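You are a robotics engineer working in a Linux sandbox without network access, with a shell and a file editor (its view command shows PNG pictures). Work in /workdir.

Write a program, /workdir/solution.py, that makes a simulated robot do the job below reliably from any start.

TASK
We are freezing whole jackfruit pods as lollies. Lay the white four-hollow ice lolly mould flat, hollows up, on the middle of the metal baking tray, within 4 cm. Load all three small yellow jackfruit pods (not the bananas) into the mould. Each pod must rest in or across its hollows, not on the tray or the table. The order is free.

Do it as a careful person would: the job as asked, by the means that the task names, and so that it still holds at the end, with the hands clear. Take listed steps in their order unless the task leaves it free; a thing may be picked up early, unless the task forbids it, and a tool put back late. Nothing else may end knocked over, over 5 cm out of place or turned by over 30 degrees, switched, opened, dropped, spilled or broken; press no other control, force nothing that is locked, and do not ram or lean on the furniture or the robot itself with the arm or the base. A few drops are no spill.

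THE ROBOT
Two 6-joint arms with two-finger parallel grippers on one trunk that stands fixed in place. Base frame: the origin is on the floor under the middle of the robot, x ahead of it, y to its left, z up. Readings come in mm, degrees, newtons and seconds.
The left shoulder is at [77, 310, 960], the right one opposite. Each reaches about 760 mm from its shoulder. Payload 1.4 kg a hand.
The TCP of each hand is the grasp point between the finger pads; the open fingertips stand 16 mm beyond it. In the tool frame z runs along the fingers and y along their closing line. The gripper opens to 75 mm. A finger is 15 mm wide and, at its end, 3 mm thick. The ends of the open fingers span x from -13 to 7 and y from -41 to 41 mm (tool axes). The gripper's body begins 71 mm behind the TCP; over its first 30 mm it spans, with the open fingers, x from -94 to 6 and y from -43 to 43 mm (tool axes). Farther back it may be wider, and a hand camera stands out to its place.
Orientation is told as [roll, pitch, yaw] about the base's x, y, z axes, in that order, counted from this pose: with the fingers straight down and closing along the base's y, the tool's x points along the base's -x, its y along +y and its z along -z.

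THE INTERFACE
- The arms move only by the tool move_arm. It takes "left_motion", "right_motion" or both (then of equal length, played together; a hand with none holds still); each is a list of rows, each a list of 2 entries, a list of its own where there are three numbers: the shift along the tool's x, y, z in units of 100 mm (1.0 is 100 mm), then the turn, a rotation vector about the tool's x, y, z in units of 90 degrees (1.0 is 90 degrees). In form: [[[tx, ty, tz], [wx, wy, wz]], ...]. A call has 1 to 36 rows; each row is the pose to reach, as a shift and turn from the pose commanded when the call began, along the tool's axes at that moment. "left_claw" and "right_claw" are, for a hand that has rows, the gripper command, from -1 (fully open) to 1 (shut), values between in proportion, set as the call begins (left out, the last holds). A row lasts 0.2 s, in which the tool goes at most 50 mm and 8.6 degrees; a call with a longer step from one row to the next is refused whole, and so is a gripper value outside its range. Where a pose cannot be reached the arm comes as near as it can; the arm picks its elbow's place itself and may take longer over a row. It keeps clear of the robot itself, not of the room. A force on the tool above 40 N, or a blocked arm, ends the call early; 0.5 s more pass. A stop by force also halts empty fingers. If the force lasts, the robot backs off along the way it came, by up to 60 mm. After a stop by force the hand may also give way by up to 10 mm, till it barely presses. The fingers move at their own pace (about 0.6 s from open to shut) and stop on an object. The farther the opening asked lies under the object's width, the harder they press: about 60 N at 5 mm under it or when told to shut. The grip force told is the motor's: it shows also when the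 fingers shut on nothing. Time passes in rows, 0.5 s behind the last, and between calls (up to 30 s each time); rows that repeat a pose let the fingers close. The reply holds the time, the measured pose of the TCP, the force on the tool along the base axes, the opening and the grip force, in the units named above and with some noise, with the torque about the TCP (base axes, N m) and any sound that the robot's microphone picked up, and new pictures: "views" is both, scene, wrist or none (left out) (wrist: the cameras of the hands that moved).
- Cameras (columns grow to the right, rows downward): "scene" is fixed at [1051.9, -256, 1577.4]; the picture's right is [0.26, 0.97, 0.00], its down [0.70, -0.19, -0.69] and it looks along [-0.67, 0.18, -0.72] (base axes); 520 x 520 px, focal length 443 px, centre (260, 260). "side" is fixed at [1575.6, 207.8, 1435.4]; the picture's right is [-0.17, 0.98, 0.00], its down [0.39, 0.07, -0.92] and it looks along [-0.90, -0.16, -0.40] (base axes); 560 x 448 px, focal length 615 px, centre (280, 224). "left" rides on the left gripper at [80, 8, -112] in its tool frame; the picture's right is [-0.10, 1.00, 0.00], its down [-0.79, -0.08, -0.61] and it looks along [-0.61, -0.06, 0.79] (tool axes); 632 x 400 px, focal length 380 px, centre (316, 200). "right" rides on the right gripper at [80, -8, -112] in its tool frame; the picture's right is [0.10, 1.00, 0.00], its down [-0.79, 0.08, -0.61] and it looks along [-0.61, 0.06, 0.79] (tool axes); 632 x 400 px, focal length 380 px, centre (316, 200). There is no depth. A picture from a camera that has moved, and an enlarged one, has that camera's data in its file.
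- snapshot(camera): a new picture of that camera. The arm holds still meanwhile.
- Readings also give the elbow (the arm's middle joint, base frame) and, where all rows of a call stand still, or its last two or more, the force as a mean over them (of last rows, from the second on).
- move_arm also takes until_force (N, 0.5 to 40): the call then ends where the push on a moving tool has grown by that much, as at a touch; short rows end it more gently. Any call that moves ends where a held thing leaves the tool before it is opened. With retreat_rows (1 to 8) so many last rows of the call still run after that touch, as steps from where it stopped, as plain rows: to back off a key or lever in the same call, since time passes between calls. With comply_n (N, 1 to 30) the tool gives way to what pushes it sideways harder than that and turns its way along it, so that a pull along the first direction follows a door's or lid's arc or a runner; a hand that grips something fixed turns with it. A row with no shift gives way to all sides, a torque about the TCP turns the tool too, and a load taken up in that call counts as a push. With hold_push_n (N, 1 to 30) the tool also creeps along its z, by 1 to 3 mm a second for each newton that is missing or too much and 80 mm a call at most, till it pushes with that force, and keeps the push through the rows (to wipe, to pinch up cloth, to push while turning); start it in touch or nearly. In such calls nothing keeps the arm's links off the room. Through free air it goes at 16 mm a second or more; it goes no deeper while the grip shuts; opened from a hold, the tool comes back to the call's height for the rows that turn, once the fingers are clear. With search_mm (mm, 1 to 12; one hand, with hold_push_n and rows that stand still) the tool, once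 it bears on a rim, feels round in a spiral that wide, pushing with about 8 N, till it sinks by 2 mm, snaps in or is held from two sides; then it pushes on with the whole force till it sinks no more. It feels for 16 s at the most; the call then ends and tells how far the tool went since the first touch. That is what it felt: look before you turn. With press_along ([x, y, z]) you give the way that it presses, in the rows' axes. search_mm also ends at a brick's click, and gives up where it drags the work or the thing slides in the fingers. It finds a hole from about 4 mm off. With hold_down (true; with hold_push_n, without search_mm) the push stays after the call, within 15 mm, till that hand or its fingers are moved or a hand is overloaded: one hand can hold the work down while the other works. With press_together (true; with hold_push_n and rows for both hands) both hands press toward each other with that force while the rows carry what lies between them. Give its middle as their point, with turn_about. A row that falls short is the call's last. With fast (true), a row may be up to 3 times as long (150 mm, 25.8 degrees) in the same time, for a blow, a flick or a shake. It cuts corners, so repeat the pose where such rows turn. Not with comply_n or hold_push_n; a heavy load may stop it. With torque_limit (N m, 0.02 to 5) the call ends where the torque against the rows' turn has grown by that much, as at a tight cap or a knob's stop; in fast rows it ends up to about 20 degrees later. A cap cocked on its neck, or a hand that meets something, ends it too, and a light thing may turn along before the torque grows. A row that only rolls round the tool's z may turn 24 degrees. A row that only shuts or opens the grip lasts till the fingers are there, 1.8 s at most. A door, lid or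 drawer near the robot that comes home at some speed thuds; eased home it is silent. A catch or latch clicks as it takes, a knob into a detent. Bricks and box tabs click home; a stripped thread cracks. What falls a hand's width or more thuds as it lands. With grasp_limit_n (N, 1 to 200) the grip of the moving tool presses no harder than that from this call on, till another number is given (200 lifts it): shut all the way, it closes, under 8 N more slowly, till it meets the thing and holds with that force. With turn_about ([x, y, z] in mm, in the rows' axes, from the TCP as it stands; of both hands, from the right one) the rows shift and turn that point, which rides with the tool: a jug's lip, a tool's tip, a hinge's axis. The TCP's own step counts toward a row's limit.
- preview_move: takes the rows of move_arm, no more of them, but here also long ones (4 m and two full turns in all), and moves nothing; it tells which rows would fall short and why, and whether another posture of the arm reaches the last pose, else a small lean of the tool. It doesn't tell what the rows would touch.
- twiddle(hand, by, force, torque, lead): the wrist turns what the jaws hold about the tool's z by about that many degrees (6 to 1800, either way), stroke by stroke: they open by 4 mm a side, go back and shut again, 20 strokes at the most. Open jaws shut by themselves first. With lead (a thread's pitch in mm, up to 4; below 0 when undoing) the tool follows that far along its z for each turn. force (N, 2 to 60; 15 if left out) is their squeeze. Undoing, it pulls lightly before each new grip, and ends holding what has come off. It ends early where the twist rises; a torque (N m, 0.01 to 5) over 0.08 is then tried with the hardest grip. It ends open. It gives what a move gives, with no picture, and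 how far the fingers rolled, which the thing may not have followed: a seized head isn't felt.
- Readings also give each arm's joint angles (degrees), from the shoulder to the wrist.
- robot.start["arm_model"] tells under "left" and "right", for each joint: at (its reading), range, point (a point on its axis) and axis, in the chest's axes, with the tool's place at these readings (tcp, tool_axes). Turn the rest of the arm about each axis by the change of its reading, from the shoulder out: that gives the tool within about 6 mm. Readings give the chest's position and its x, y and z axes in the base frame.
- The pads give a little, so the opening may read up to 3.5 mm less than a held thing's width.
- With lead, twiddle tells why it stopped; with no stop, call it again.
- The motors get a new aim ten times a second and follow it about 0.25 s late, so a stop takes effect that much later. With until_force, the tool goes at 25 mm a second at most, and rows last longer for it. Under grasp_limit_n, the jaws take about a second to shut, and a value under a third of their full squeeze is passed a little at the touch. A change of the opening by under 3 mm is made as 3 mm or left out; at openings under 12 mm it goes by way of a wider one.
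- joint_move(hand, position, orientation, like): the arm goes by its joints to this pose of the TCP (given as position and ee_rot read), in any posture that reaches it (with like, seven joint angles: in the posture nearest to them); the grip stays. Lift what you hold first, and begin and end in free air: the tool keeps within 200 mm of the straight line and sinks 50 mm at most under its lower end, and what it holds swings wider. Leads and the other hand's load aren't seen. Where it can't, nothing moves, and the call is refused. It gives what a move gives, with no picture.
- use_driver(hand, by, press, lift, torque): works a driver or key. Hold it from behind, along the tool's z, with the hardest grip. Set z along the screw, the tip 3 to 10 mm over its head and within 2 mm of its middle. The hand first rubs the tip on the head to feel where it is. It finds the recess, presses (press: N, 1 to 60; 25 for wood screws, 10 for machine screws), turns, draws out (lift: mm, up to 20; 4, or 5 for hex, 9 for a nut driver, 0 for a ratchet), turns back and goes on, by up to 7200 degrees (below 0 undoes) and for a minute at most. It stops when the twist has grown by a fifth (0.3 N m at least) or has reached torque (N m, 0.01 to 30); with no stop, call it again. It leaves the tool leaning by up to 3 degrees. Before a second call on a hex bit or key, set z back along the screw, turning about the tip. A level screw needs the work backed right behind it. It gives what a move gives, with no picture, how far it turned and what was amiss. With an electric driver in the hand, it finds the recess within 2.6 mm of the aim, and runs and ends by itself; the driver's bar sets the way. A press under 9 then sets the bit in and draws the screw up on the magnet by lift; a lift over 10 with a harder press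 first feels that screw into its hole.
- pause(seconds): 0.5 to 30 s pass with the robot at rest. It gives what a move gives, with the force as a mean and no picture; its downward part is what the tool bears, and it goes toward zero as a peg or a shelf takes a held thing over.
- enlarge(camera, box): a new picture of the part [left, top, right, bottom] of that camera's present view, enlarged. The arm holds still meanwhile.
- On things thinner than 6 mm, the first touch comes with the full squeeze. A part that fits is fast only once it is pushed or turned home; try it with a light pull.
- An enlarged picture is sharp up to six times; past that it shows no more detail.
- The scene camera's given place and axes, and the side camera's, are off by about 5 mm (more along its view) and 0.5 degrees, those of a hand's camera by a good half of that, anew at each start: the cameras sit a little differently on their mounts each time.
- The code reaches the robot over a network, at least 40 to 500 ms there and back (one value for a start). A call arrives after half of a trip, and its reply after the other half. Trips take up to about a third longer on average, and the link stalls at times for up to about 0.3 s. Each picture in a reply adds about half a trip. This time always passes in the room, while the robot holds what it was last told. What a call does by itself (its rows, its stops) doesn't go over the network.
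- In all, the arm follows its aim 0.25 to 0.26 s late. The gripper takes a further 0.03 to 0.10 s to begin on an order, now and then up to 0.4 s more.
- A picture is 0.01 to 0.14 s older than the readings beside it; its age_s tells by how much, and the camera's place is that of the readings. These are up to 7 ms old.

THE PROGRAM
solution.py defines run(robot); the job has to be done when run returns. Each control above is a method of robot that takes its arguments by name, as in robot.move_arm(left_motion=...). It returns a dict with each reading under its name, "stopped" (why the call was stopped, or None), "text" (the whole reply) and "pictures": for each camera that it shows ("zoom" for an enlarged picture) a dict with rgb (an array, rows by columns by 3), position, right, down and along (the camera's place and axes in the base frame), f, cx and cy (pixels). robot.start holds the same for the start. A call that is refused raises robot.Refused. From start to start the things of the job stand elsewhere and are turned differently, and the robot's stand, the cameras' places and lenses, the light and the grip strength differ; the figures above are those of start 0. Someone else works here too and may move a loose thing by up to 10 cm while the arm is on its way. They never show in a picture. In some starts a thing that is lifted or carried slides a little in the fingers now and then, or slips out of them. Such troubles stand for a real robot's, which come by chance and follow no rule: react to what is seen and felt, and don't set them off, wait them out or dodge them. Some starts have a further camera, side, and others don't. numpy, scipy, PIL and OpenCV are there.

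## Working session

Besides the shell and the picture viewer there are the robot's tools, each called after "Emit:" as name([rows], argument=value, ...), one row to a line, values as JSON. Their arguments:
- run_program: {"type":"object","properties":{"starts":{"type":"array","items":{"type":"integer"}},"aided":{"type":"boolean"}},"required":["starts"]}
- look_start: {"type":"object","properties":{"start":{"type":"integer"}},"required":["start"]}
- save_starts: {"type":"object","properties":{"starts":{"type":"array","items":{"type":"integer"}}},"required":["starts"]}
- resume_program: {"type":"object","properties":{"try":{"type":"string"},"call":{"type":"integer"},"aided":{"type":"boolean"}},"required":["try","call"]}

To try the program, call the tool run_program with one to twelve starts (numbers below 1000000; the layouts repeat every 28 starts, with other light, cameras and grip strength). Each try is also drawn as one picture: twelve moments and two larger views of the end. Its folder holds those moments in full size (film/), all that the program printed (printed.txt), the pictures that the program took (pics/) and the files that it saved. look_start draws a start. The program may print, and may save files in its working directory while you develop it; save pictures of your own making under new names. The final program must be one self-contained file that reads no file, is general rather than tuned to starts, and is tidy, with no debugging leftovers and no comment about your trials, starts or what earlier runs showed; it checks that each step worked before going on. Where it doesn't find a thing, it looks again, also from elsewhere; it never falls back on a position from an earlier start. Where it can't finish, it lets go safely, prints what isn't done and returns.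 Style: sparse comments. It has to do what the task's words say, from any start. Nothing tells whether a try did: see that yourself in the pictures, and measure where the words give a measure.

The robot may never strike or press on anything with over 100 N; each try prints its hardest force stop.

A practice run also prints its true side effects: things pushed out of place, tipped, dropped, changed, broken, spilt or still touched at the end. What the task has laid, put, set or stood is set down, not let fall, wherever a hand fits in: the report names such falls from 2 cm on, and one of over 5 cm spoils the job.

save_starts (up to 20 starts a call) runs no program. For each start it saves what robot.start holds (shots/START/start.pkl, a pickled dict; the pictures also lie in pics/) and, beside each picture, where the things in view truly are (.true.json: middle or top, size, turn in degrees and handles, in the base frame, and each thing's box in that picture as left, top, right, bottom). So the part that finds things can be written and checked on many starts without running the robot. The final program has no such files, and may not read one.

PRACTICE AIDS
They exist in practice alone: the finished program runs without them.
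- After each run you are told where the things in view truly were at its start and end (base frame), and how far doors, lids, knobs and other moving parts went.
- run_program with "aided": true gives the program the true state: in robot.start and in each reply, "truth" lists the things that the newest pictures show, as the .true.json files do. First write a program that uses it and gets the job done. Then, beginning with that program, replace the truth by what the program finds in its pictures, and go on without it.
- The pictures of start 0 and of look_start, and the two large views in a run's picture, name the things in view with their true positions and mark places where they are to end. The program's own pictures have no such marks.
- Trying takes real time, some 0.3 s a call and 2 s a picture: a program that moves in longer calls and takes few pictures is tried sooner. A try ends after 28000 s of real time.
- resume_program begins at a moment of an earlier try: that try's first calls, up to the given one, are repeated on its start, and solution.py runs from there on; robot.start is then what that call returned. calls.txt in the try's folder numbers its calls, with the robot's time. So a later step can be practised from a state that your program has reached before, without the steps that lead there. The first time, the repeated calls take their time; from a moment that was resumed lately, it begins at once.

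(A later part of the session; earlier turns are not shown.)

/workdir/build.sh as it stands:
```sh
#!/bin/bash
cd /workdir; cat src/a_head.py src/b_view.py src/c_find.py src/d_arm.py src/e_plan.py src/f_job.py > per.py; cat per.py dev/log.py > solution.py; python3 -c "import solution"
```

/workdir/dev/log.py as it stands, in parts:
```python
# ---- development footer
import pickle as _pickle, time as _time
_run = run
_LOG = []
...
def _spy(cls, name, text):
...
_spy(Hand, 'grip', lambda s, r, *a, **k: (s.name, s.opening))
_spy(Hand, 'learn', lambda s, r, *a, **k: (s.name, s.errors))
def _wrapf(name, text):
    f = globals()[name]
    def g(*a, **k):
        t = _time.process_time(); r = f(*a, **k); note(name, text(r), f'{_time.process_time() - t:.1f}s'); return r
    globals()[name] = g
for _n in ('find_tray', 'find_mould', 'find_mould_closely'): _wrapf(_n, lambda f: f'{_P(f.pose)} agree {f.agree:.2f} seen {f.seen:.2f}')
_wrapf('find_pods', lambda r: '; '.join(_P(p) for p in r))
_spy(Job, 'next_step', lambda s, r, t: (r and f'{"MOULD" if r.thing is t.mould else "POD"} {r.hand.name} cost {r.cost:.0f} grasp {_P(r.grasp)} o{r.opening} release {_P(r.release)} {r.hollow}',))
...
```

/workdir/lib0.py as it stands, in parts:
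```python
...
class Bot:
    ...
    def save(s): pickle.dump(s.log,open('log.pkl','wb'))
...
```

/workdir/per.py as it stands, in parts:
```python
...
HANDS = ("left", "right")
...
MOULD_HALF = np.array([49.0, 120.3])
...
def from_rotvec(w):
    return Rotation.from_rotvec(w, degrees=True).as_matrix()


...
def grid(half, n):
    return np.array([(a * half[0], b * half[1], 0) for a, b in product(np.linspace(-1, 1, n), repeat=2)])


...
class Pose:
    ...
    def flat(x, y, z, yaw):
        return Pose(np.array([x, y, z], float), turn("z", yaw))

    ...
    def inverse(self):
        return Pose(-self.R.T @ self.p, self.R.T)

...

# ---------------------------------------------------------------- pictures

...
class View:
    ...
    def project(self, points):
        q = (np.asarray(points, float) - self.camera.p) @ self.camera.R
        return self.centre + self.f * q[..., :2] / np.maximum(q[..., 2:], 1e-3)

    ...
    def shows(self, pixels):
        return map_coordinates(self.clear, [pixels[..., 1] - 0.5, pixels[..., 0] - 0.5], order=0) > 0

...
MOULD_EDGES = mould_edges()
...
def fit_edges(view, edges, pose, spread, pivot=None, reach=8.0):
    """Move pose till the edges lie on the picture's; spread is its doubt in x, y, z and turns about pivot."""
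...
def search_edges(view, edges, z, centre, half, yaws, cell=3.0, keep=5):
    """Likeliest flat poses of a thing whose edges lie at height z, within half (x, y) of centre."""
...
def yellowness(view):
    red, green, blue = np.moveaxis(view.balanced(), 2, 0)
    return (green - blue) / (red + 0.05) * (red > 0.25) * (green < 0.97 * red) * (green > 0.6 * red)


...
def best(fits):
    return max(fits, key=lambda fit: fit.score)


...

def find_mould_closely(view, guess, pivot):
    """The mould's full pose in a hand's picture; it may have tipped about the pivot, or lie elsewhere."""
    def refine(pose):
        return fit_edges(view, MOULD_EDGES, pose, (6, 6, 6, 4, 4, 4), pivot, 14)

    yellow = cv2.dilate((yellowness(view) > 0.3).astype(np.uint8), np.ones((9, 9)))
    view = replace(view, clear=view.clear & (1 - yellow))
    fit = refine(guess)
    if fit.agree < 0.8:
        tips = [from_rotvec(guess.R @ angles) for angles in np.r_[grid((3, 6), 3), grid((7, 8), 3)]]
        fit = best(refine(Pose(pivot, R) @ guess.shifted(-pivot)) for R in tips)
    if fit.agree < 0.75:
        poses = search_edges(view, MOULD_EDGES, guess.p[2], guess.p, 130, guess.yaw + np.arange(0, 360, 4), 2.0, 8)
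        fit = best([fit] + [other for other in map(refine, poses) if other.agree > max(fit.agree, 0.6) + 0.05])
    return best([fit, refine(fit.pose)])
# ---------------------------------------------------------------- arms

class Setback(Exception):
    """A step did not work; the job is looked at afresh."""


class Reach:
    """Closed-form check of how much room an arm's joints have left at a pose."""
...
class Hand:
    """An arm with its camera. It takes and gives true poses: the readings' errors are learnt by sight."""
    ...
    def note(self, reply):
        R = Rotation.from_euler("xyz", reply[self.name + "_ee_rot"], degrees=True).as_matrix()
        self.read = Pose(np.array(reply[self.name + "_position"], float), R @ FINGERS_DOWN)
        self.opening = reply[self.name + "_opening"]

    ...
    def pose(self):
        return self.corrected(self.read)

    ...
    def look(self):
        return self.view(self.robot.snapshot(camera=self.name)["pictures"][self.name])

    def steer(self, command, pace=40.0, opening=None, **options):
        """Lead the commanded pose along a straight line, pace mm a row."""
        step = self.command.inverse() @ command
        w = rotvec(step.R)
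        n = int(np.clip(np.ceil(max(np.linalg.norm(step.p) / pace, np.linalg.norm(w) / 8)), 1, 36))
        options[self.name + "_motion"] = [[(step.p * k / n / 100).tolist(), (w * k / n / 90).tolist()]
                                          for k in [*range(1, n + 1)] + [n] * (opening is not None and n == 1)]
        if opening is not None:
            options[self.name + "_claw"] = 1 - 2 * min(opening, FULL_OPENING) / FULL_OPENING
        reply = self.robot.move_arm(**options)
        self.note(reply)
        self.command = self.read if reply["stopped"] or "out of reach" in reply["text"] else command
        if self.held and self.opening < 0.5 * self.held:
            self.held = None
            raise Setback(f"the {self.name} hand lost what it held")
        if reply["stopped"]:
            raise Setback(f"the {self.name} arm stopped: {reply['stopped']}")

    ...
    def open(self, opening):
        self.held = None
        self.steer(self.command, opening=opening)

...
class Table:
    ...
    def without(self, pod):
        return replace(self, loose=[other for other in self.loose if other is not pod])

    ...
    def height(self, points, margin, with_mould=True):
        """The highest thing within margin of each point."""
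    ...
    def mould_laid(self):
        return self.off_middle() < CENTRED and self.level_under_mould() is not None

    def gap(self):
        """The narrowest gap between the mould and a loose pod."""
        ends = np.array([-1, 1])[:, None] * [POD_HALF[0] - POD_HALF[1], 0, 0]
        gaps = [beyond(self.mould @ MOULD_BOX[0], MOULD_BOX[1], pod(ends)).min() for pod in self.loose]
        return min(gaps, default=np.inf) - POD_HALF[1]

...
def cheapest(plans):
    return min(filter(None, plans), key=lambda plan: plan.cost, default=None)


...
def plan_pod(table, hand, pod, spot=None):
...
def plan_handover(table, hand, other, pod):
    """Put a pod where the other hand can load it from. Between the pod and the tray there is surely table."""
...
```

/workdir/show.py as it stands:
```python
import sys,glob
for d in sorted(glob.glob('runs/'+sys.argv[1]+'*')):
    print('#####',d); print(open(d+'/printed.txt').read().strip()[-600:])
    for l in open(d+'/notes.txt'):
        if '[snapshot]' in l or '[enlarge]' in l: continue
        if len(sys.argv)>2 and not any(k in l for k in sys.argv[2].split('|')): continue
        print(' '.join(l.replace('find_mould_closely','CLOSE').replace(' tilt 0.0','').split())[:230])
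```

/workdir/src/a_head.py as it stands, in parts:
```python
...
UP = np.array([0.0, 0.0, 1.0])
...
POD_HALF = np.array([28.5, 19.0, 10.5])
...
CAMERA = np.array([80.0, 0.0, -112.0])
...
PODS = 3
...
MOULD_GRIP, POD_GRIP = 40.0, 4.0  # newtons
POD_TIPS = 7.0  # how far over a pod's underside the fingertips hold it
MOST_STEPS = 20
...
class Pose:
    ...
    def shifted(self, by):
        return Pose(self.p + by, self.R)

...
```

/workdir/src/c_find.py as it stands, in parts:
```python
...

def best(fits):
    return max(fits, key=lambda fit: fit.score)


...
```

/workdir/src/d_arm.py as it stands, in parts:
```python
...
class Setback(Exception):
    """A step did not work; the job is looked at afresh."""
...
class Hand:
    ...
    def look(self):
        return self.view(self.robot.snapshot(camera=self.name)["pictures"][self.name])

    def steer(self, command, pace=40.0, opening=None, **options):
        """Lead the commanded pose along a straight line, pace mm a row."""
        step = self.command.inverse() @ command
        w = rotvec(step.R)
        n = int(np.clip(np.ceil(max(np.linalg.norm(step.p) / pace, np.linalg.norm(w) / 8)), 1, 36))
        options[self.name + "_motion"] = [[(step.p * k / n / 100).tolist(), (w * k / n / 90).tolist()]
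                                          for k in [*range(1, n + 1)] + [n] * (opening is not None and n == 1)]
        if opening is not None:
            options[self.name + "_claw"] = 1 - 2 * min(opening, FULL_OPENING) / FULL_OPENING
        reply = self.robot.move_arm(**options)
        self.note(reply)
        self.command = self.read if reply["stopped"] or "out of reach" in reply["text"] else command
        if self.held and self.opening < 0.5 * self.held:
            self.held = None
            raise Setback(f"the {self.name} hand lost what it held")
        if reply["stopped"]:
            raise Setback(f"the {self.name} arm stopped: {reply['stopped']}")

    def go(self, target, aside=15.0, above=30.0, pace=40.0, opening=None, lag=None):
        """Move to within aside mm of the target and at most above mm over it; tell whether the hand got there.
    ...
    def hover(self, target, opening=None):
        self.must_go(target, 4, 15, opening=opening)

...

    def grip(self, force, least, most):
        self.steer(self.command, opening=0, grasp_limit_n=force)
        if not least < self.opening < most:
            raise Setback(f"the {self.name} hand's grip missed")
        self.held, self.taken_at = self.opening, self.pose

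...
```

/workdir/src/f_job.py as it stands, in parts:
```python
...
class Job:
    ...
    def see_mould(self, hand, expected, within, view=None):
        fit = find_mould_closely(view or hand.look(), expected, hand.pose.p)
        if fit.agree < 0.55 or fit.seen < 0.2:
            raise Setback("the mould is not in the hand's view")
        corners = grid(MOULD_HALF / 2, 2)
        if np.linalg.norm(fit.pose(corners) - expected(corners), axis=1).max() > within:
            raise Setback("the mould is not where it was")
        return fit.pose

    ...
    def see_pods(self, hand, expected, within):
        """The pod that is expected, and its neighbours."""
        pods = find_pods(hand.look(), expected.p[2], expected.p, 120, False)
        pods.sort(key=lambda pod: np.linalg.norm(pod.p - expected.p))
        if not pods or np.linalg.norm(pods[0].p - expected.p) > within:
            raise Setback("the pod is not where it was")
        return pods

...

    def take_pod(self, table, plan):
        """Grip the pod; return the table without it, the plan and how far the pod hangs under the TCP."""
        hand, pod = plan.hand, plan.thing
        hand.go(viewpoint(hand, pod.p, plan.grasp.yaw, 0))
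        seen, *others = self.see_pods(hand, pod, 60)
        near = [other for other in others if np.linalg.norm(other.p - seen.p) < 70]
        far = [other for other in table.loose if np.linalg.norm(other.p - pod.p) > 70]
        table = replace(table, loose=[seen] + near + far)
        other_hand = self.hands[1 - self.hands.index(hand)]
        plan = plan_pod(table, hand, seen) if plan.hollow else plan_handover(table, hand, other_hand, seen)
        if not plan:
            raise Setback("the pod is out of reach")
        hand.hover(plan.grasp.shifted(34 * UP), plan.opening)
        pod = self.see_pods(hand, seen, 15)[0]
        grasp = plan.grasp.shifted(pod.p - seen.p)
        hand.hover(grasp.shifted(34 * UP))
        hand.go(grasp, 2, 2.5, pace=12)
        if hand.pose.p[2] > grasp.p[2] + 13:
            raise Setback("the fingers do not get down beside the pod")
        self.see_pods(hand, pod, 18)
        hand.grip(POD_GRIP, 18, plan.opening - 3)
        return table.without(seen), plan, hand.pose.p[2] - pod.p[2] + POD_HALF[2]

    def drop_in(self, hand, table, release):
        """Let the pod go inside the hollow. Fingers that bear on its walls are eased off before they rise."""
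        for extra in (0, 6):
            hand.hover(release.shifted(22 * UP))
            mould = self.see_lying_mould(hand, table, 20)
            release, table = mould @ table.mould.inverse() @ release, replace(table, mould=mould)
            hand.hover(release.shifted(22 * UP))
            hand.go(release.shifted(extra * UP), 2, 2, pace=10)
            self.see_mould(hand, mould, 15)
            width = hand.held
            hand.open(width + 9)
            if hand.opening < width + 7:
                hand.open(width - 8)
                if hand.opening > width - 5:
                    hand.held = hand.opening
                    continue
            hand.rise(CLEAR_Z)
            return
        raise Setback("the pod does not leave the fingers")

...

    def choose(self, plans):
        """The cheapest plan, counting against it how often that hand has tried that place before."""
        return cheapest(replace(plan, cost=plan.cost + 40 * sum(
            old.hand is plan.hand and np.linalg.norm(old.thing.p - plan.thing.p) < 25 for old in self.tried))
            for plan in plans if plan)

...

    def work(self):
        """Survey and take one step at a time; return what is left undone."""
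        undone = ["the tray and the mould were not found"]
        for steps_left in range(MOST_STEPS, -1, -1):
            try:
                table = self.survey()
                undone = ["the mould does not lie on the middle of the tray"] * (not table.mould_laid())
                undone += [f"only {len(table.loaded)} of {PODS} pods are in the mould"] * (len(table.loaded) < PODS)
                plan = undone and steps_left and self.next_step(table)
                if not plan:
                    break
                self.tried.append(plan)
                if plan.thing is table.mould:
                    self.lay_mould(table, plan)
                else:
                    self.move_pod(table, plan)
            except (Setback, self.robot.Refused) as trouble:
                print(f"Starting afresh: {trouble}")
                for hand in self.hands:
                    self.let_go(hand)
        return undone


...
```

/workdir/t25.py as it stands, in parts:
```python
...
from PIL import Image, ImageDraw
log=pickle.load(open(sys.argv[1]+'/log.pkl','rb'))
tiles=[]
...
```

Emit:
resume_program(try="009_start11", call=90)

```text
start 11: the program ran to its end; ended at 133 s after 21 calls; force stops 0; side effects: none; picture: runs/010_start11/film.png
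truly, at the start (base frame, mm): ice lolly mould middle [551.0, 350.0, 813.0], turned -90.0 degrees; tray top [530.0, 0.0, 804.0], turned -90.0 degrees; jackfruit pod middle [439.0, -237.0, 810.0], turned 0.0 degrees; jackfruit pod middle [418.0, 261.0, 810.0], turned -90.0 degrees; jackfruit pod middle [459.0, -330.0, 811.0], turned 0.0 degrees; baking tray middle [530.0, 0.0, 809.0], turned -90.0 degrees; linen drawer middle [607.0, -195.0, 698.0], slid to 0.0 (shut 0.0, open 340.0)
truly, at the end (base frame, mm): ice lolly mould middle [534.0, 8.0, 817.0], turned -90.0 degrees; tray top [530.0, 0.0, 804.0], turned -90.0 degrees; jackfruit pod middle [439.0, -237.0, 810.0], turned 0.0 degrees; jackfruit pod middle [549.0, 39.0, 815.0], turned -169.0 degrees; jackfruit pod middle [459.0, -330.0, 811.0], turned 0.0 degrees; linen drawer middle [607.0, -195.0, 698.0], slid to 0.0 (shut 0.0, open 340.0); baking tray middle [530.0, 0.0, 809.0], turned -90.0 degrees; lolly stick middle [714.0, -285.0, 821.0], turned -87.0 degrees; lolly stick middle [734.0, -285.0, 821.0], turned -92.0 degrees; saucer middle [745.0, -285.0, 810.0], turned -90.0 degrees; lolly stick middle [755.0, -285.0, 821.0], turned -88.0 degrees; lolly stick middle [776.0, -285.0, 821.0], turned -94.0 degrees; teaspoon middle [730.0, -420.0, 807.0], turned 5.0 degrees; cutlery drawer middle [607.0, 395.0, 698.0], slid to 0.0 (shut 0.0, open 340.0)
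truly, parts that move: linen drawer slides from 0 (shut) to 340 (open) mm: 0 at the start, 0 to 0 on the way, 0 at the end; cutlery drawer slides from 0 (shut) to 340 (open) mm: 0 at the start, 0 to 0 on the way, 0 at the end
[430.0, -242.1, 823.8] [-2.4, -13.3, -8.7] [-1.1, 1.1, 0.5]
-3 [429.7, -242.2, 821.6] [-2.5, -13.2, -8.7] [1.1, 0.4, 2.1] None
-3 [429.2, -242.4, 818.6] [-2.5, -13.1, -8.7] [-0.1, 1.0, 1.7] None
-3 [429.2, -242.4, 815.4] [-2.5, -13.1, -8.7] [-0.1, 0.5, 2.1] None
-3 [429.1, -242.4, 814.8] [-2.5, -13.2, -8.7] [0.0, -0.1, 4.0] None
-3 [429.2, -242.4, 814.7] [-2.5, -13.2, -8.7] [0.2, 0.1, 5.8] None
-3 [429.2, -242.4, 814.6] [-2.5, -13.2, -8.7] [0.1, 0.5, 7.1] None
-3 [429.2, -242.4, 814.5] [-2.5, -13.2, -8.7] [-0.2, 2.1, 9.4] None
-3 [429.2, -242.4, 814.4] [-2.5, -13.2, -8.7] [-0.2, 1.3, 10.9] None
-3 [429.2, -242.4, 814.4] [-2.5, -13.2, -8.7] [-0.9, 0.5, 12.0] None
3 [429.2, -242.4, 814.4] [-2.5, -13.2, -8.7] [-1.2, 0.6, 11.0] None
3 [429.2, -242.4, 814.5] [-2.5, -13.2, -8.7] [0.3, 0.7, 8.9] None
3 [429.2, -242.4, 814.6] [-2.5, -13.2, -8.7] [-0.7, 0.8, 8.3] None
3 [429.2, -242.4, 814.7] [-2.5, -13.2, -8.7] [-0.7, 0.4, 5.1] None
3 [429.2, -242.5, 814.8] [-2.5, -13.2, -8.7] [0.3, 1.3, 3.3] None
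3 [429.1, -242.5, 814.8] [-2.5, -13.2, -8.7] [-1.4, 0.7, 1.7] None
3 [429.1, -242.4, 815.0] [-2.5, -13.2, -8.7] [-1.2, 1.7, 0.2] None
3 [428.3, -242.4, 815.1] [-2.6, -13.0, -8.7] [-2.0, -0.8, -1.4] None
3 [424.4, -243.1, 815.4] [-2.9, -12.0, -8.6] [-2.5, -0.6, -2.6] None
3 [423.6, -243.4, 816.2] [-3.0, -11.8, -8.6] [-1.8, 0.2, -2.3] None
3 [423.1, -243.7, 818.7] [-3.0, -11.7, -8.6] [-0.2, -0.5, -3.3] None
3 [423.9, -243.7, 822.4] [-3.0, -11.7, -8.6] [-1.4, 0.9, -2.3] None
```

```bash
cd /workdir && python3 - <<'EOF'
import re
s=open('src/c_find.py').read()
old=s[s.index('def find_mould_closely'):]
new='''def find_mould_closely(view, guess, pivot):
    """The mould's full pose in a hand's picture; it may have tipped about the pivot, or lie elsewhere."""
    def refine(pose):
        return fit_edges(view, MOULD_EDGES, pose, (6, 6, 6, 4, 4, 4), pivot, 14)

    def search(angles, half, yaws, keep):
        tip = Pose(pivot, from_rotvec(guess.R @ angles)) @ Pose(-pivot)
        levelled = replace(view, camera=tip.inverse() @ view.camera)
        poses = search_edges(levelled, MOULD_EDGES, guess.p[2], guess.p, half, guess.yaw + yaws, 2.0, keep)
        return [refine(tip @ pose) for pose in poses]

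    yellow = cv2.dilate((yellowness(view) > 0.3).astype(np.uint8), np.ones((9, 9)))
    view = replace(view, clear=view.clear & (1 - yellow))
    fit = refine(guess)
    if fit.agree < 0.78:
        fit = best(fit for angles in product((-5, 0, 5), (-7, -3.5, 0, 3.5, 7), [0])
                   for fit in [fit] + search(angles, 44, np.arange(-8, 9, 4), 1))
    if fit.agree < 0.7:
        others = [fit for pitch in (-4, 0, 4) for fit in search((0, pitch, 0), 130, np.arange(0, 360, 4), 5)]
        fit = best([fit] + [other for other in others if other.agree > max(fit.agree, 0.6) + 0.05])
    return best([fit, refine(fit.pose)])
'''
open('dev/old_closely.py','w').write(old)
new=new.replace('''        fit = best(fit for angles in product((-5, 0, 5), (-7, -3.5, 0, 3.5, 7), [0])
                   for fit in [fit] + search(angles, 44, np.arange(-8, 9, 4), 1))
''','''        tips = product((-5, 0, 5), (-7, -3.5, 0, 3.5, 7), [0])
        fit = best([fit] + [search(angles, 44, np.arange(-8, 9, 4), 1)[0] for angles in tips])
''').replace("[fit for pitch in (-4, 0, 4) for fit in search","[other for pitch in (-4, 0, 4) for other in search")
open('src/c_find.py','w').write(s.replace(old,new))
EOF
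./build.sh; cat > t26.py <<'EOF'
# regression: hand views of the mould from logs, perturbed guesses
import pickle,numpy as np,re,glob,time,sys,os
import per
from per import *
ns=dict(vars(per)); exec(open('dev/old_closely.py').read(),ns); old=ns['find_mould_closely']
if not os.path.exists('v/closeset.pkl'):
    cases=[]
    for d in sorted(glob.glob('runs/00[89]*')):
        log=pickle.load(open(d+'/log.pkl','rb'))
        class R: start=log[0][2]
        H={n:Hand(R,n) for n in HANDS}; got=[]
        for i,(n,k,o) in enumerate(log[:420]):
            if n=='move_arm':
                for h in H.values(): h.note(o)
            if n=='snapshot' and k['camera'] in HANDS and log[i+1][0]=='note' and log[i+1][2].startswith('find_mould_closely'):
                v=[float(x) for x in re.findall(r'-?\d+\.\d*',log[i+1][2])]
                h=H[k['camera']]; view=h.view(o['pictures'][k['camera']]); g=Pose.flat(*v[:4])
                got.append((d,i,view,g,h.pose.p))
        for c in got[::2]:
            f=best([find_mould_closely(*c[2:]),old(*c[2:])])
            if f.agree>0.62: cases.append((*c[:3],f,c[4]))
            else: print('no ref',c[:2],f.agree)
    pickle.dump(cases,open('v/closeset.pkl','wb'))
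cases=pickle.load(open('v/closeset.pkl','rb')); print(len(cases))
rng=np.random.default_rng(0); res={'old':[], 'new':[]}
for d,i,view,f,pivot in cases[::2]:
    T=Pose(pivot,from_rotvec(rng.normal(0,[2.5,3.5,3])))@Pose(-pivot)
    v=replace(view,camera=T@view.camera); ref=T@f.pose
    g=Pose.flat(*(f.pose.p+rng.normal(0,[14,14,3])),f.pose.yaw)
    for name,fn in (('old',old),('new',find_mould_closely)):
        t=time.process_time(); r=fn(v,g,pivot); e=np.linalg.norm(r.pose(grid(MOULD_HALF,2))-ref(grid(MOULD_HALF,2)),axis=1).max()
        res[name].append((e<4,time.process_time()-t))
        if e>4 and name=='new': print(d,i,round(e,1),round(r.agree,2),round(f.agree,2),round(ref.tilt,1))
for k,v in res.items(): print(k,np.mean(v,0))
EOF
time python3 t26.py
```

```text
no ref ('runs/008_start11', 199) 0.0
no ref ('runs/008_start11', 380) 0.0
no ref ('runs/008_start11', 393) 0.0
no ref ('runs/008_start6', 59) 0.5714236870992553
no ref ('runs/008_start6', 100) 0.5541744045510509
no ref ('runs/008_start6', 148) 0.5676737402865688
no ref ('runs/008_start6', 224) 0.5490442803184054
no ref ('runs/008_start6', 294) 0.5308071568391224
no ref ('runs/008_start6', 363) 0.5495359562132744
no ref ('runs/009_start6', 145) 0.6173092903863966
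no ref ('runs/009_start6', 161) 0.6116778717727062
76
old [0.86842105 0.5075643 ]
new [1.        0.6207558]
real	2m5.203s
user	2m3.863s
sys	0m1.619s
```

```bash
cd /workdir && cat > t27.py <<'EOF'
import pickle,numpy as np,re,sys,cv2
from per import *
from PIL import Image
tiles=[]
for arg in sys.argv[1:]:
    d,i=arg.split(':'); i=int(i); log=pickle.load(open('runs/'+d+'/log.pkl','rb'))
    class R: start=log[0][2]
    cam=log[i][1]['camera']; h=Hand(R,cam); j=i
    while log[j][0]!='move_arm': j-=1
    h.note(log[j][2]); view=h.view(log[i][2]['pictures'][cam])
    v=[float(x) for x in re.findall(r'-?\d+\.\d*',log[i+1][2])]
    f=find_mould_closely(view,Pose.flat(*v[:4]),h.pose.p); print(arg,log[i+1][2],'|',round(f.agree,2),round(f.seen,2))
    im=view.rgb.copy()
    for u in view.project(f.pose(MOULD_EDGES.points))[::2]: cv2.circle(im,tuple(np.rint(u).astype(int)),1,(255,0,0),-1)
    tiles.append(im)
while len(tiles)%2: tiles.append(tiles[0]*0)
Image.fromarray(np.vstack([np.hstack(tiles[k:k+2]) for k in range(0,len(tiles),2)])).save('m.png')
EOF
python3 t27.py 008_start6:59 008_start6:294 009_start6:145 008_start11:199
```

```text
008_start6:59 find_mould_closely [815.6 180.2 822.8] yaw 64.1 tilt 2.2 agree 0.52 seen 0.93 0.6s | 0.57 0.81
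008_start6:294 find_mould_closely [800.3  79.2 821. ] yaw 45.1 tilt 2.9 agree 0.53 seen 0.73 0.5s | 0.53 0.69
009_start6:145 find_mould_closely [ 612.5 -180.6  830.4] yaw -0.6 tilt 0.4 agree 0.61 seen 0.70 0.7s | 0.6 0.7
008_start11:199 find_mould_closely [ 5.416e+02 -7.000e-01  8.297e+02] yaw 0.0 tilt 0.0 agree 0.71 seen 0.59 0.6s | 0.0 0.0
```

View /workdir/m.png

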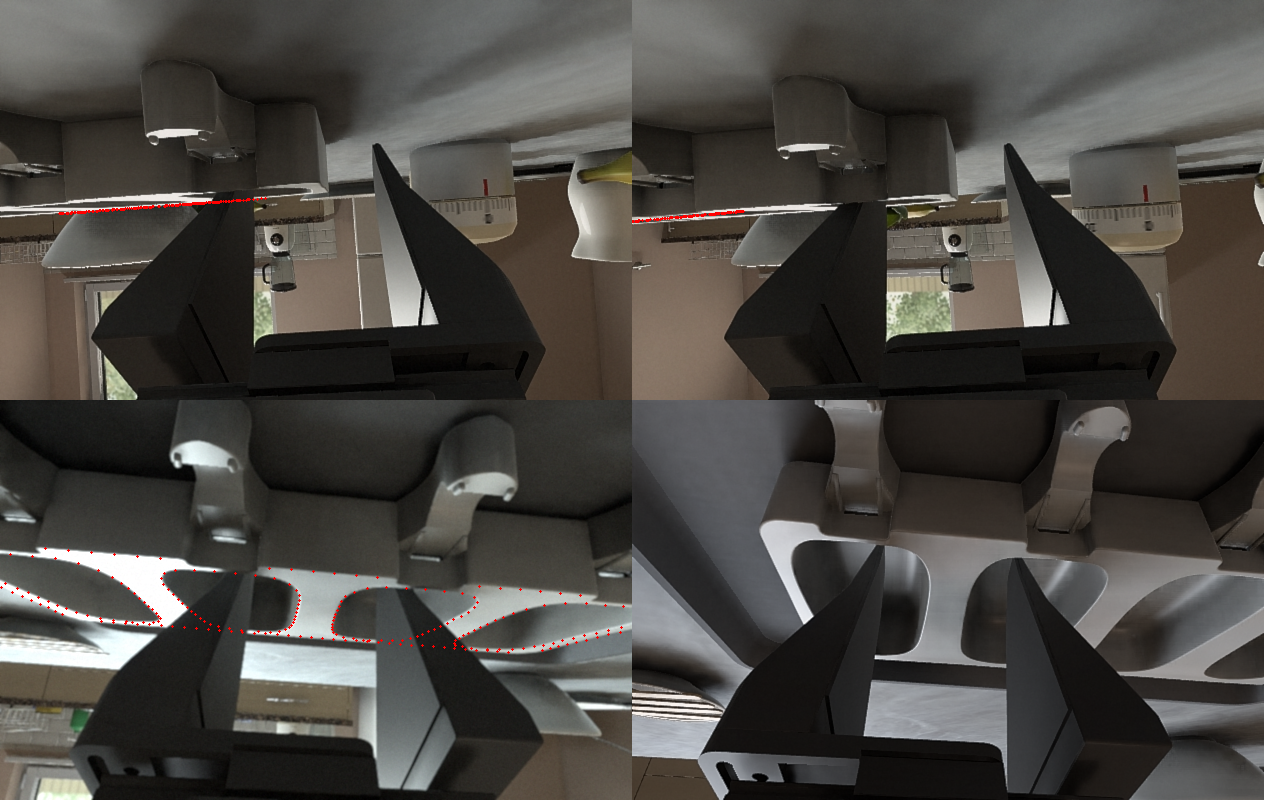

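```bash
cd /workdir && python3 - <<'EOF'
def sub(f, a, b):
    s=open(f).read(); assert s.count(a)==1,(f,a,s.count(a)); open(f,'w').write(s.replace(a,b))
sub('src/a_head.py','POD_TIPS = 7.0','POD_TIPS = 4.5')
sub('src/c_find.py','''def best(fits):''','''def shows_pod(view, pod):
    """Whether the picture is yellow where the pod should be, from however flat an angle."""
    yellow = cv2.morphologyEx((yellowness(view) > 0.2).astype(np.uint8), cv2.MORPH_CLOSE, np.ones((25, 25)))
    return replace(view, clear=yellow).shows(view.project(pod(grid(POD_HALF / 2, 5)))).mean() > 0.45


def best(fits):''')
sub('src/d_arm.py','''        if self.held and self.opening < 0.5 * self.held:''','''        if self.held and (self.opening < 0.5 * self.held or "left the tool" in str(reply["stopped"])):''')
sub('src/d_arm.py','''    def grip(self, force''','''    def touch_down(self):
        """Sink till the fingertips rest lightly on what is under them, 15 mm at most; return the TCP's height."""
        self.steer(Pose(np.r_[self.command.p[:2], self.read.p[2] - 19], self.command.R), pace=5)
        return self.pose.p[2]

    def grip(self, force''')
sub('src/f_job.py','''        fit = find_mould_closely(view or hand.look(), expected, hand.pose.p)
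''','''        if hand.pose(CAMERA)[2] < expected.p[2] + 24:  # its top would show edge-on
            return expected
        fit = find_mould_closely(view or hand.look(), expected, hand.pose.p)
''')
sub('src/f_job.py','if fit.agree < 0.55 or fit.seen < 0.2:','if fit.agree < 0.5 or fit.seen < 0.2:')
sub('src/f_job.py','''    def take_pod(self, table, plan):''','''    def straddle(self, hand, pod, grasp, opening):
        """Aim from above and lower the open fingers beside the pod; return the pod and the grasp as aimed."""
        hand.hover(grasp.shifted(34 * UP), opening)
        by = self.see_pods(hand, pod, 15)[0].p - pod.p
        hand.hover(grasp.shifted(by + 34 * UP))
        hand.go(grasp.shifted(by), 2, 2.5, pace=12)
        return pod.shifted(by), grasp.shifted(by)

    def take_pod(self, table, plan):''')
s=open('src/f_job.py').read()
a=s.index('        hand.hover(plan.grasp.shifted(34 * UP), plan.opening)\n        pod = self.see_pods'); b=s.index('    def drop_in')
s=s[:a]+'''        pod, grasp = self.straddle(hand, seen, plan.grasp, plan.opening)
        felt = hand.touch_down() + POD_TIPS - grasp.p[2]
        if felt > 14:
            raise Setback("the fingers do not get down beside the pod")
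        by = min(felt, 4) * UP
        pod, _ = self.straddle(hand, pod.shifted(by), grasp.shifted(by), plan.opening)
        if not shows_pod(hand.look(), pod):
            raise Setback("the pod is not between the fingers")
        hand.grip(POD_GRIP, 18, plan.opening - 3)
        return table.without(seen), plan, hand.pose.p[2] - min(pod.p[2], seen.p[2]) + POD_HALF[2]

'''+s[b:]
a=s.index('    def choose(self'); b=s.index('    def work(self')
s=s[:a]+'''    def tries(self, plan):
        """How often that hand has tried this before."""
        return sum(old.hand is plan.hand and old.hollow == plan.hollow
                   and np.linalg.norm(old.thing.p - plan.thing.p) < 25 for old in self.tried)

    def next_step(self, table):
        """The mould first, then a pod, if need be by way of the other hand; what fails again and again waits."""
        movers = self.hands if not table.mould_laid() or table.gap() < 14 else []
        pods = table.loose if len(table.loaded) < PODS else []
        pairs = (self.hands, self.hands[::-1])
        waiting = []
        for plans in ((plan_mould(table, hand) for hand in movers),
                      (plan_pod(table, hand, pod) for hand, pod in product(self.hands, pods)),
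                      (plan_handover(table, *hands, pod) for hands, pod in product(pairs, pods))):
            plan = cheapest(replace(plan, cost=plan.cost + 30 * self.tries(plan)) for plan in plans if plan)
            if plan and self.tries(plan) < 3:
                return plan
            waiting.append(plan)
        return min(filter(None, waiting), key=self.tries, default=None)

'''+s[b:]
open('src/f_job.py','w').write(s)
sub('dev/log.py',"_spy(Hand, 'learn'","_spy(Hand, 'touch_down', lambda s, r: (s.name, float(r), 'force', _LOG[-1][2][s.name + '_force']))\n_wrap_later = ['shows_pod']\n_spy(Hand, 'learn'")
sub('dev/log.py',"_wrapf('find_pods'","_wrapf('shows_pod', str)\n_wrapf('find_pods'")
sub('dev/log.py',"_wrap_later = ['shows_pod']\n","")
sub('dev/log.py',"import pickle as _pickle, time as _time","import pickle as _pickle, time as _time\nnp.set_printoptions(suppress=True)")
EOF
./build.sh && echo ok
```

```text
ok
```

Emit:
run_program(starts=[1,6,11,17])

```text
start 1: the program ran to its end; ended at 195 s after 163 calls; force stops 0; side effects: none; picture: runs/011_start1/film.png
truly, at the start (base frame, mm): ice lolly mould middle [551.0, 400.0, 813.0], turned -90.0 degrees; tray top [530.0, 50.0, 804.0], turned -90.0 degrees; jackfruit pod middle [439.0, -187.0, 810.0], turned 0.0 degrees; jackfruit pod middle [418.0, 311.0, 810.0], turned -90.0 degrees; jackfruit pod middle [459.0, -280.0, 811.0], turned 0.0 degrees; baking tray middle [530.0, 50.0, 809.0], turned -90.0 degrees
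truly, at the end (base frame, mm): ice lolly mould middle [533.0, 49.0, 817.0], turned -90.0 degrees; tray top [530.0, 50.0, 804.0], turned -90.0 degrees; jackfruit pod middle [556.0, 20.0, 816.0], turned 4.0 degrees; jackfruit pod middle [545.0, 80.0, 815.0], turned -169.0 degrees; jackfruit pod middle [554.0, -42.0, 817.0], turned -12.0 degrees
truly, parts that move: cutlery drawer slides from 0 (shut) to 340 (open) mm: 0 at the start, 0 to 0 on the way, 0 at the end; dial turns from 0 (shut) to 355 (open) degrees: 0 at the start, 0 to 0 on the way, 0 at the end; linen drawer slides from 0 (shut) to 340 (open) mm: 0 at the start, 0 to 0 on the way, 0 at the end
Starting afresh: the mould is not where it was
Done: the mould is on the tray with all three pods in it.

start 6: the program ran to its end; ended at 264 s after 190 calls; force stops 0; side effects: jackfruit pod was let fall 2 cm into its place; picture: runs/011_start6/film.png
truly, at the start (base frame, mm): ice lolly mould middle [651.0, 200.0, 813.0], turned -90.0 degrees; tray top [630.0, -150.0, 804.0], turned -90.0 degrees; jackfruit pod middle [539.0, -387.0, 810.0], turned 0.0 degrees; jackfruit pod middle [518.0, 111.0, 810.0], turned -90.0 degrees; jackfruit pod middle [559.0, -480.0, 811.0], turned 0.0 degrees; baking tray middle [630.0, -150.0, 809.0], turned -90.0 degrees
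truly, at the end (base frame, mm): ice lolly mould middle [633.0, -151.0, 817.0], turned -90.0 degrees; tray top [630.0, -150.0, 804.0], turned -90.0 degrees; jackfruit pod middle [657.0, -181.0, 816.0], turned 6.0 degrees; jackfruit pod middle [639.0, -122.0, 815.0], turned -166.0 degrees; jackfruit pod middle [654.0, -244.0, 816.0], turned -12.0 degrees
truly, parts that move: cutlery drawer slides from 0 (shut) to 340 (open) mm: 0 at the start, 0 to 0 on the way, 0 at the end; dial turns from 0 (shut) to 355 (open) degrees: 0 at the start, 0 to 0 on the way, 0 at the end; linen drawer slides from 0 (shut) to 340 (open) mm: 0 at the start, 0 to 0 on the way, 0 at the end
Done: the mould is on the tray with all three pods in it.

start 11: the program ran to its end; ended at 195 s after 148 calls; force stops 0; side effects: none; picture: runs/011_start11/film.png
truly, at the start (base frame, mm): ice lolly mould middle [551.0, 350.0, 813.0], turned -90.0 degrees; tray top [530.0, 0.0, 804.0], turned -90.0 degrees; jackfruit pod middle [439.0, -237.0, 810.0], turned 0.0 degrees; jackfruit pod middle [418.0, 261.0, 810.0], turned -90.0 degrees; jackfruit pod middle [459.0, -330.0, 811.0], turned 0.0 degrees; baking tray middle [530.0, 0.0, 809.0], turned -90.0 degrees; linen drawer middle [607.0, -195.0, 698.0], slid to 0.0 (shut 0.0, open 340.0)
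truly, at the end (base frame, mm): ice lolly mould middle [532.0, 5.0, 817.0], turned -90.0 degrees; tray top [530.0, 0.0, 804.0], turned -90.0 degrees; jackfruit pod middle [554.0, -25.0, 816.0], turned 4.0 degrees; jackfruit pod middle [546.0, 35.0, 815.0], turned -169.0 degrees; jackfruit pod middle [554.0, -88.0, 816.0], turned -14.0 degrees
truly, parts that move: linen drawer slides from 0 (shut) to 340 (open) mm: 0 at the start, 0 to 0 on the way, 0 at the end; cutlery drawer slides from 0 (shut) to 340 (open) mm: 0 at the start, 0 to 0 on the way, 0 at the end; dial turns from 0 (shut) to 355 (open) degrees: 0 at the start, 0 to 0 on the way, 0 at the end
Done: the mould is on the tray with all three pods in it.

start 17: the program ran to its end; ended at 227 s after 164 calls; force stops 0; side effects: none; picture: runs/011_start17/film.png
truly, at the start (base frame, mm): ice lolly mould middle [551.0, 200.0, 813.0], turned -90.0 degrees; tray top [530.0, -150.0, 804.0], turned -90.0 degrees; jackfruit pod middle [439.0, -387.0, 810.0], turned 0.0 degrees; jackfruit pod middle [418.0, 111.0, 810.0], turned -90.0 degrees; jackfruit pod middle [459.0, -480.0, 811.0], turned 0.0 degrees; baking tray middle [530.0, -150.0, 809.0], turned -90.0 degrees; linen drawer middle [607.0, -345.0, 698.0], slid to 0.0 (shut 0.0, open 340.0)
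truly, at the end (base frame, mm): ice lolly mould middle [531.0, -151.0, 817.0], turned -90.0 degrees; tray top [530.0, -150.0, 804.0], turned -90.0 degrees; jackfruit pod middle [550.0, -181.0, 816.0], turned 9.0 degrees; jackfruit pod middle [541.0, -122.0, 815.0], turned -172.0 degrees; jackfruit pod middle [547.0, -244.0, 816.0], turned -8.0 degrees; baking tray middle [530.0, -150.0, 809.0], turned -90.0 degrees
truly, parts that move: linen drawer slides from 0 (shut) to 340 (open) mm: 0 at the start, 0 to 0 on the way, 0 at the end; cutlery drawer slides from 0 (shut) to 340 (open) mm: 0 at the start, 0 to 0 on the way, 0 at the end; dial turns from 0 (shut) to 355 (open) degrees: 0 at the start, 0 to 0 on the way, 0 at the end
Starting afresh: the pod is not where it was
Done: the mould is on the tray with all three pods in it.
```

```bash
cd /workdir && python3 show.py 011 'touch|grip|open r|open l|RAISED|SHORT|next_step' | grep -v "^.* go .*miss.*lag [-0-9.]*$" | cut -c1-150
```

```text
##### runs/011_start1
Starting afresh: the mould is not where it was
Done: the mould is on the tray with all three pods in it.
15 next_step MOULD left cost 25 grasp [553.1 390.1 827.3] yaw 0.4 tilt 24.0 o48 release [538.8 41.2 831.3] yaw 0.3 tilt 24.0 False
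27 lay_mould RAISED Setback('the mould is not where it was')
42 next_step MOULD left cost 32 grasp [602.4 423.8 827.1] yaw -1.0 tilt 30.0 o48 release [537.2 41.2 831.1] yaw 0.2 tilt 30.0 False
61 grip left 18.3
107 open left 32.3 32.7
123 next_step POD left cost 112 grasp [422.7 299.3 821.3] yaw 82.8 tilt 9.0 o62 release [545. 72.3 843.7] yaw -0.1 tilt 27.0 True
143 touch_down left 816.2 force [1.2, -0.4, 7.8]
155 grip left 32.7
187 open left 41.7 37.8
189 open left 24.7 25.8
206 next_step POD right cost 118 grasp [ 441.9 -194.5 821.7] yaw -12.5 tilt 18.0 o62 release [542.7 10.9 843.3] yaw -0.1 tilt 36.0 True
226 touch_down right 815.3 force [1.1, 1.0, 8.1]
238 grip right 35.1
267 open right 44.1 38.4
269 open right 27.1 27.6
285 next_step POD right cost 129 grasp [ 464.6 -287.1 821.1] yaw 10.0 tilt 6.0 o62 release [545.7 -49.9 843.8] yaw -0.1 tilt 24.0 True
305 touch_down right 814.6 force [0.0, 1.0, 6.4]
317 grip right 35.4
351 open right 44.4 44.4
##### runs/011_start11
Done: the mould is on the tray with all three pods in it.
15 next_step MOULD left cost 30 grasp [564.3 426.8 827.3] yaw -0.4 tilt 21.0 o48 release [549.5 87.9 831.3] yaw -0.1 tilt 21.0 False
34 grip left 17.9
75 open left 31.9 32.0
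91 next_step POD left cost 105 grasp [433.7 282.3 821.1] yaw 83.4 tilt 6.0 o62 release [556.1 63.6 843.8] yaw -0.3 tilt 24.0 True
111 touch_down left 814.4 force [0.4, 0.2, 6.9]
123 grip left 32.0
154 open left 41.0 37.0
156 open left 24.0 25.1
172 next_step POD right cost 115 grasp [ 454.8 -192.8 821.7] yaw -18.6 tilt 18.0 o62 release [552.7 3. 843.3] yaw -0.4 tilt 36.0 True
192 touch_down right 815.6 force [0.4, 2.2, 6.2]
204 grip right 35.2
233 open right 44.2 37.5
235 open right 27.2 28.3
252 next_step POD right cost 135 grasp [ 475.9 -280.1 821.5] yaw -1.1 tilt 12.0 o62 release [553.9 -57.9 843.6] yaw -0.4 tilt 30.0 True
272 touch_down right 815.1 force [1.2, 1.8, 6.0]
284 grip right 34.3
317 open right 43.3 37.5
319 open right 26.3 25.3
##### runs/011_start17
Starting afresh: the pod is not where it was
Done: the mould is on the tray with all three pods in it.
13 next_step MOULD left cost 66 grasp [542.5 326.1 827. ] yaw 0.0 tilt 33.0 o48 release [523.6 -23.7 831. ] yaw -0.2 tilt 33.0 False
32 grip left 7.0
76 open left 21.0 20.7
92 next_step POD right cost 82 grasp [ 432.1 -374.6 820.5] yaw -15.6 o62 release [ 536.8 -171.6 843.5] yaw -0.8 tilt 12.0 True
107 move_pod RAISED Setback('the pod is not where it was')
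122 next_step POD right cost 75 grasp [ 490.3 -368.8 820.5] yaw -11.1 o62 release [ 535.3 -171.5 843.5] yaw -1.3 tilt 12.0 True
142 touch_down right 815.9 force [4.5, -0.3, 5.5]
155 grip right 35.5
182 open right 44.5 38.1
184 open right 27.5 26.3
200 next_step POD right cost 107 grasp [407.9 116. 821.8] yaw 82.8 tilt 24.0 o62 release [ 536.2 -110.8 843.7] yaw -0.9 tilt 18.0 True
220 touch_down right 821.0 force [4.6, 2.7, 6.5]
233 grip right 32.6
265 open right 41.6 38.5
267 open right 24.6 25.5
283 next_step POD right cost 107 grasp [ 452.1 -464.8 820.5] yaw 7.8 o62 release [ 535.3 -232.4 843.3] yaw -1.3 tilt 9.0 True
303 touch_down right 816.1 force [-8.2, 3.0, 3.7]
316 grip right 34.4
350 open right 43.4 37.4
352 open right 26.4 25.5
##### runs/011_start6
Done: the mould is on the tray with all three pods in it.
15 next_step MOULD left cost 194 grasp [647.5 307. 825.9] yaw -0.2 tilt 45.0 o48 release [595.2 -17.7 829.9] yaw -0.3 tilt 45.0 False
35 grip left 7.8
77 go left [600.2 -7.9 823.2] yaw 3.7 tilt 44.4 miss [ 1.7 -1.8 8. ] open 7.5 lag -22.4 SHORT
79 open left 21.8 21.5
96 next_step MOULD right cost 35 grasp [ 594. -139.1 831. ] yaw -2.8 tilt 33.0 o48 release [ 630. -158.9 831. ] yaw -0.3 tilt 33.0 False
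115 grip right 18.2
142 open right 32.2 32.0
158 next_step POD right cost 118 grasp [ 531.1 -395.9 821.7] yaw -12.2 tilt 18.0 o62 release [ 636.1 -190. 843.3] yaw -0.0 tilt 36.0 True
178 touch_down right 817.5 force [0.9, -0.1, 6.3]
191 grip right 35.0
220 open right 44.0 37.0
222 open right 27.0 27.5
238 next_step POD right cost 144 grasp [ 549. -489.9 821.8] yaw 10.5 tilt 21.0 o62 release [ 636.9 -251. 843.5] yaw 0.0 tilt 33.0 True
259 touch_down right 818.5 force [4.3, -0.8, 5.7]
272 grip right 34.2
305 open right 43.2 38.0
307 open right 26.2 26.2
323 next_step POD right cost 160 grasp [517.3 91.7 820.4] yaw 78.5 tilt 45.0 o62 release [ 635.5 -129.5 843. ] yaw 0.0 tilt 39.0 True
344 touch_down right 820.8 force [-0.8, 0.7, 3.6]
358 grip right 32.5
392 open right 41.5 37.0
394 open right 24.5 25.0
```

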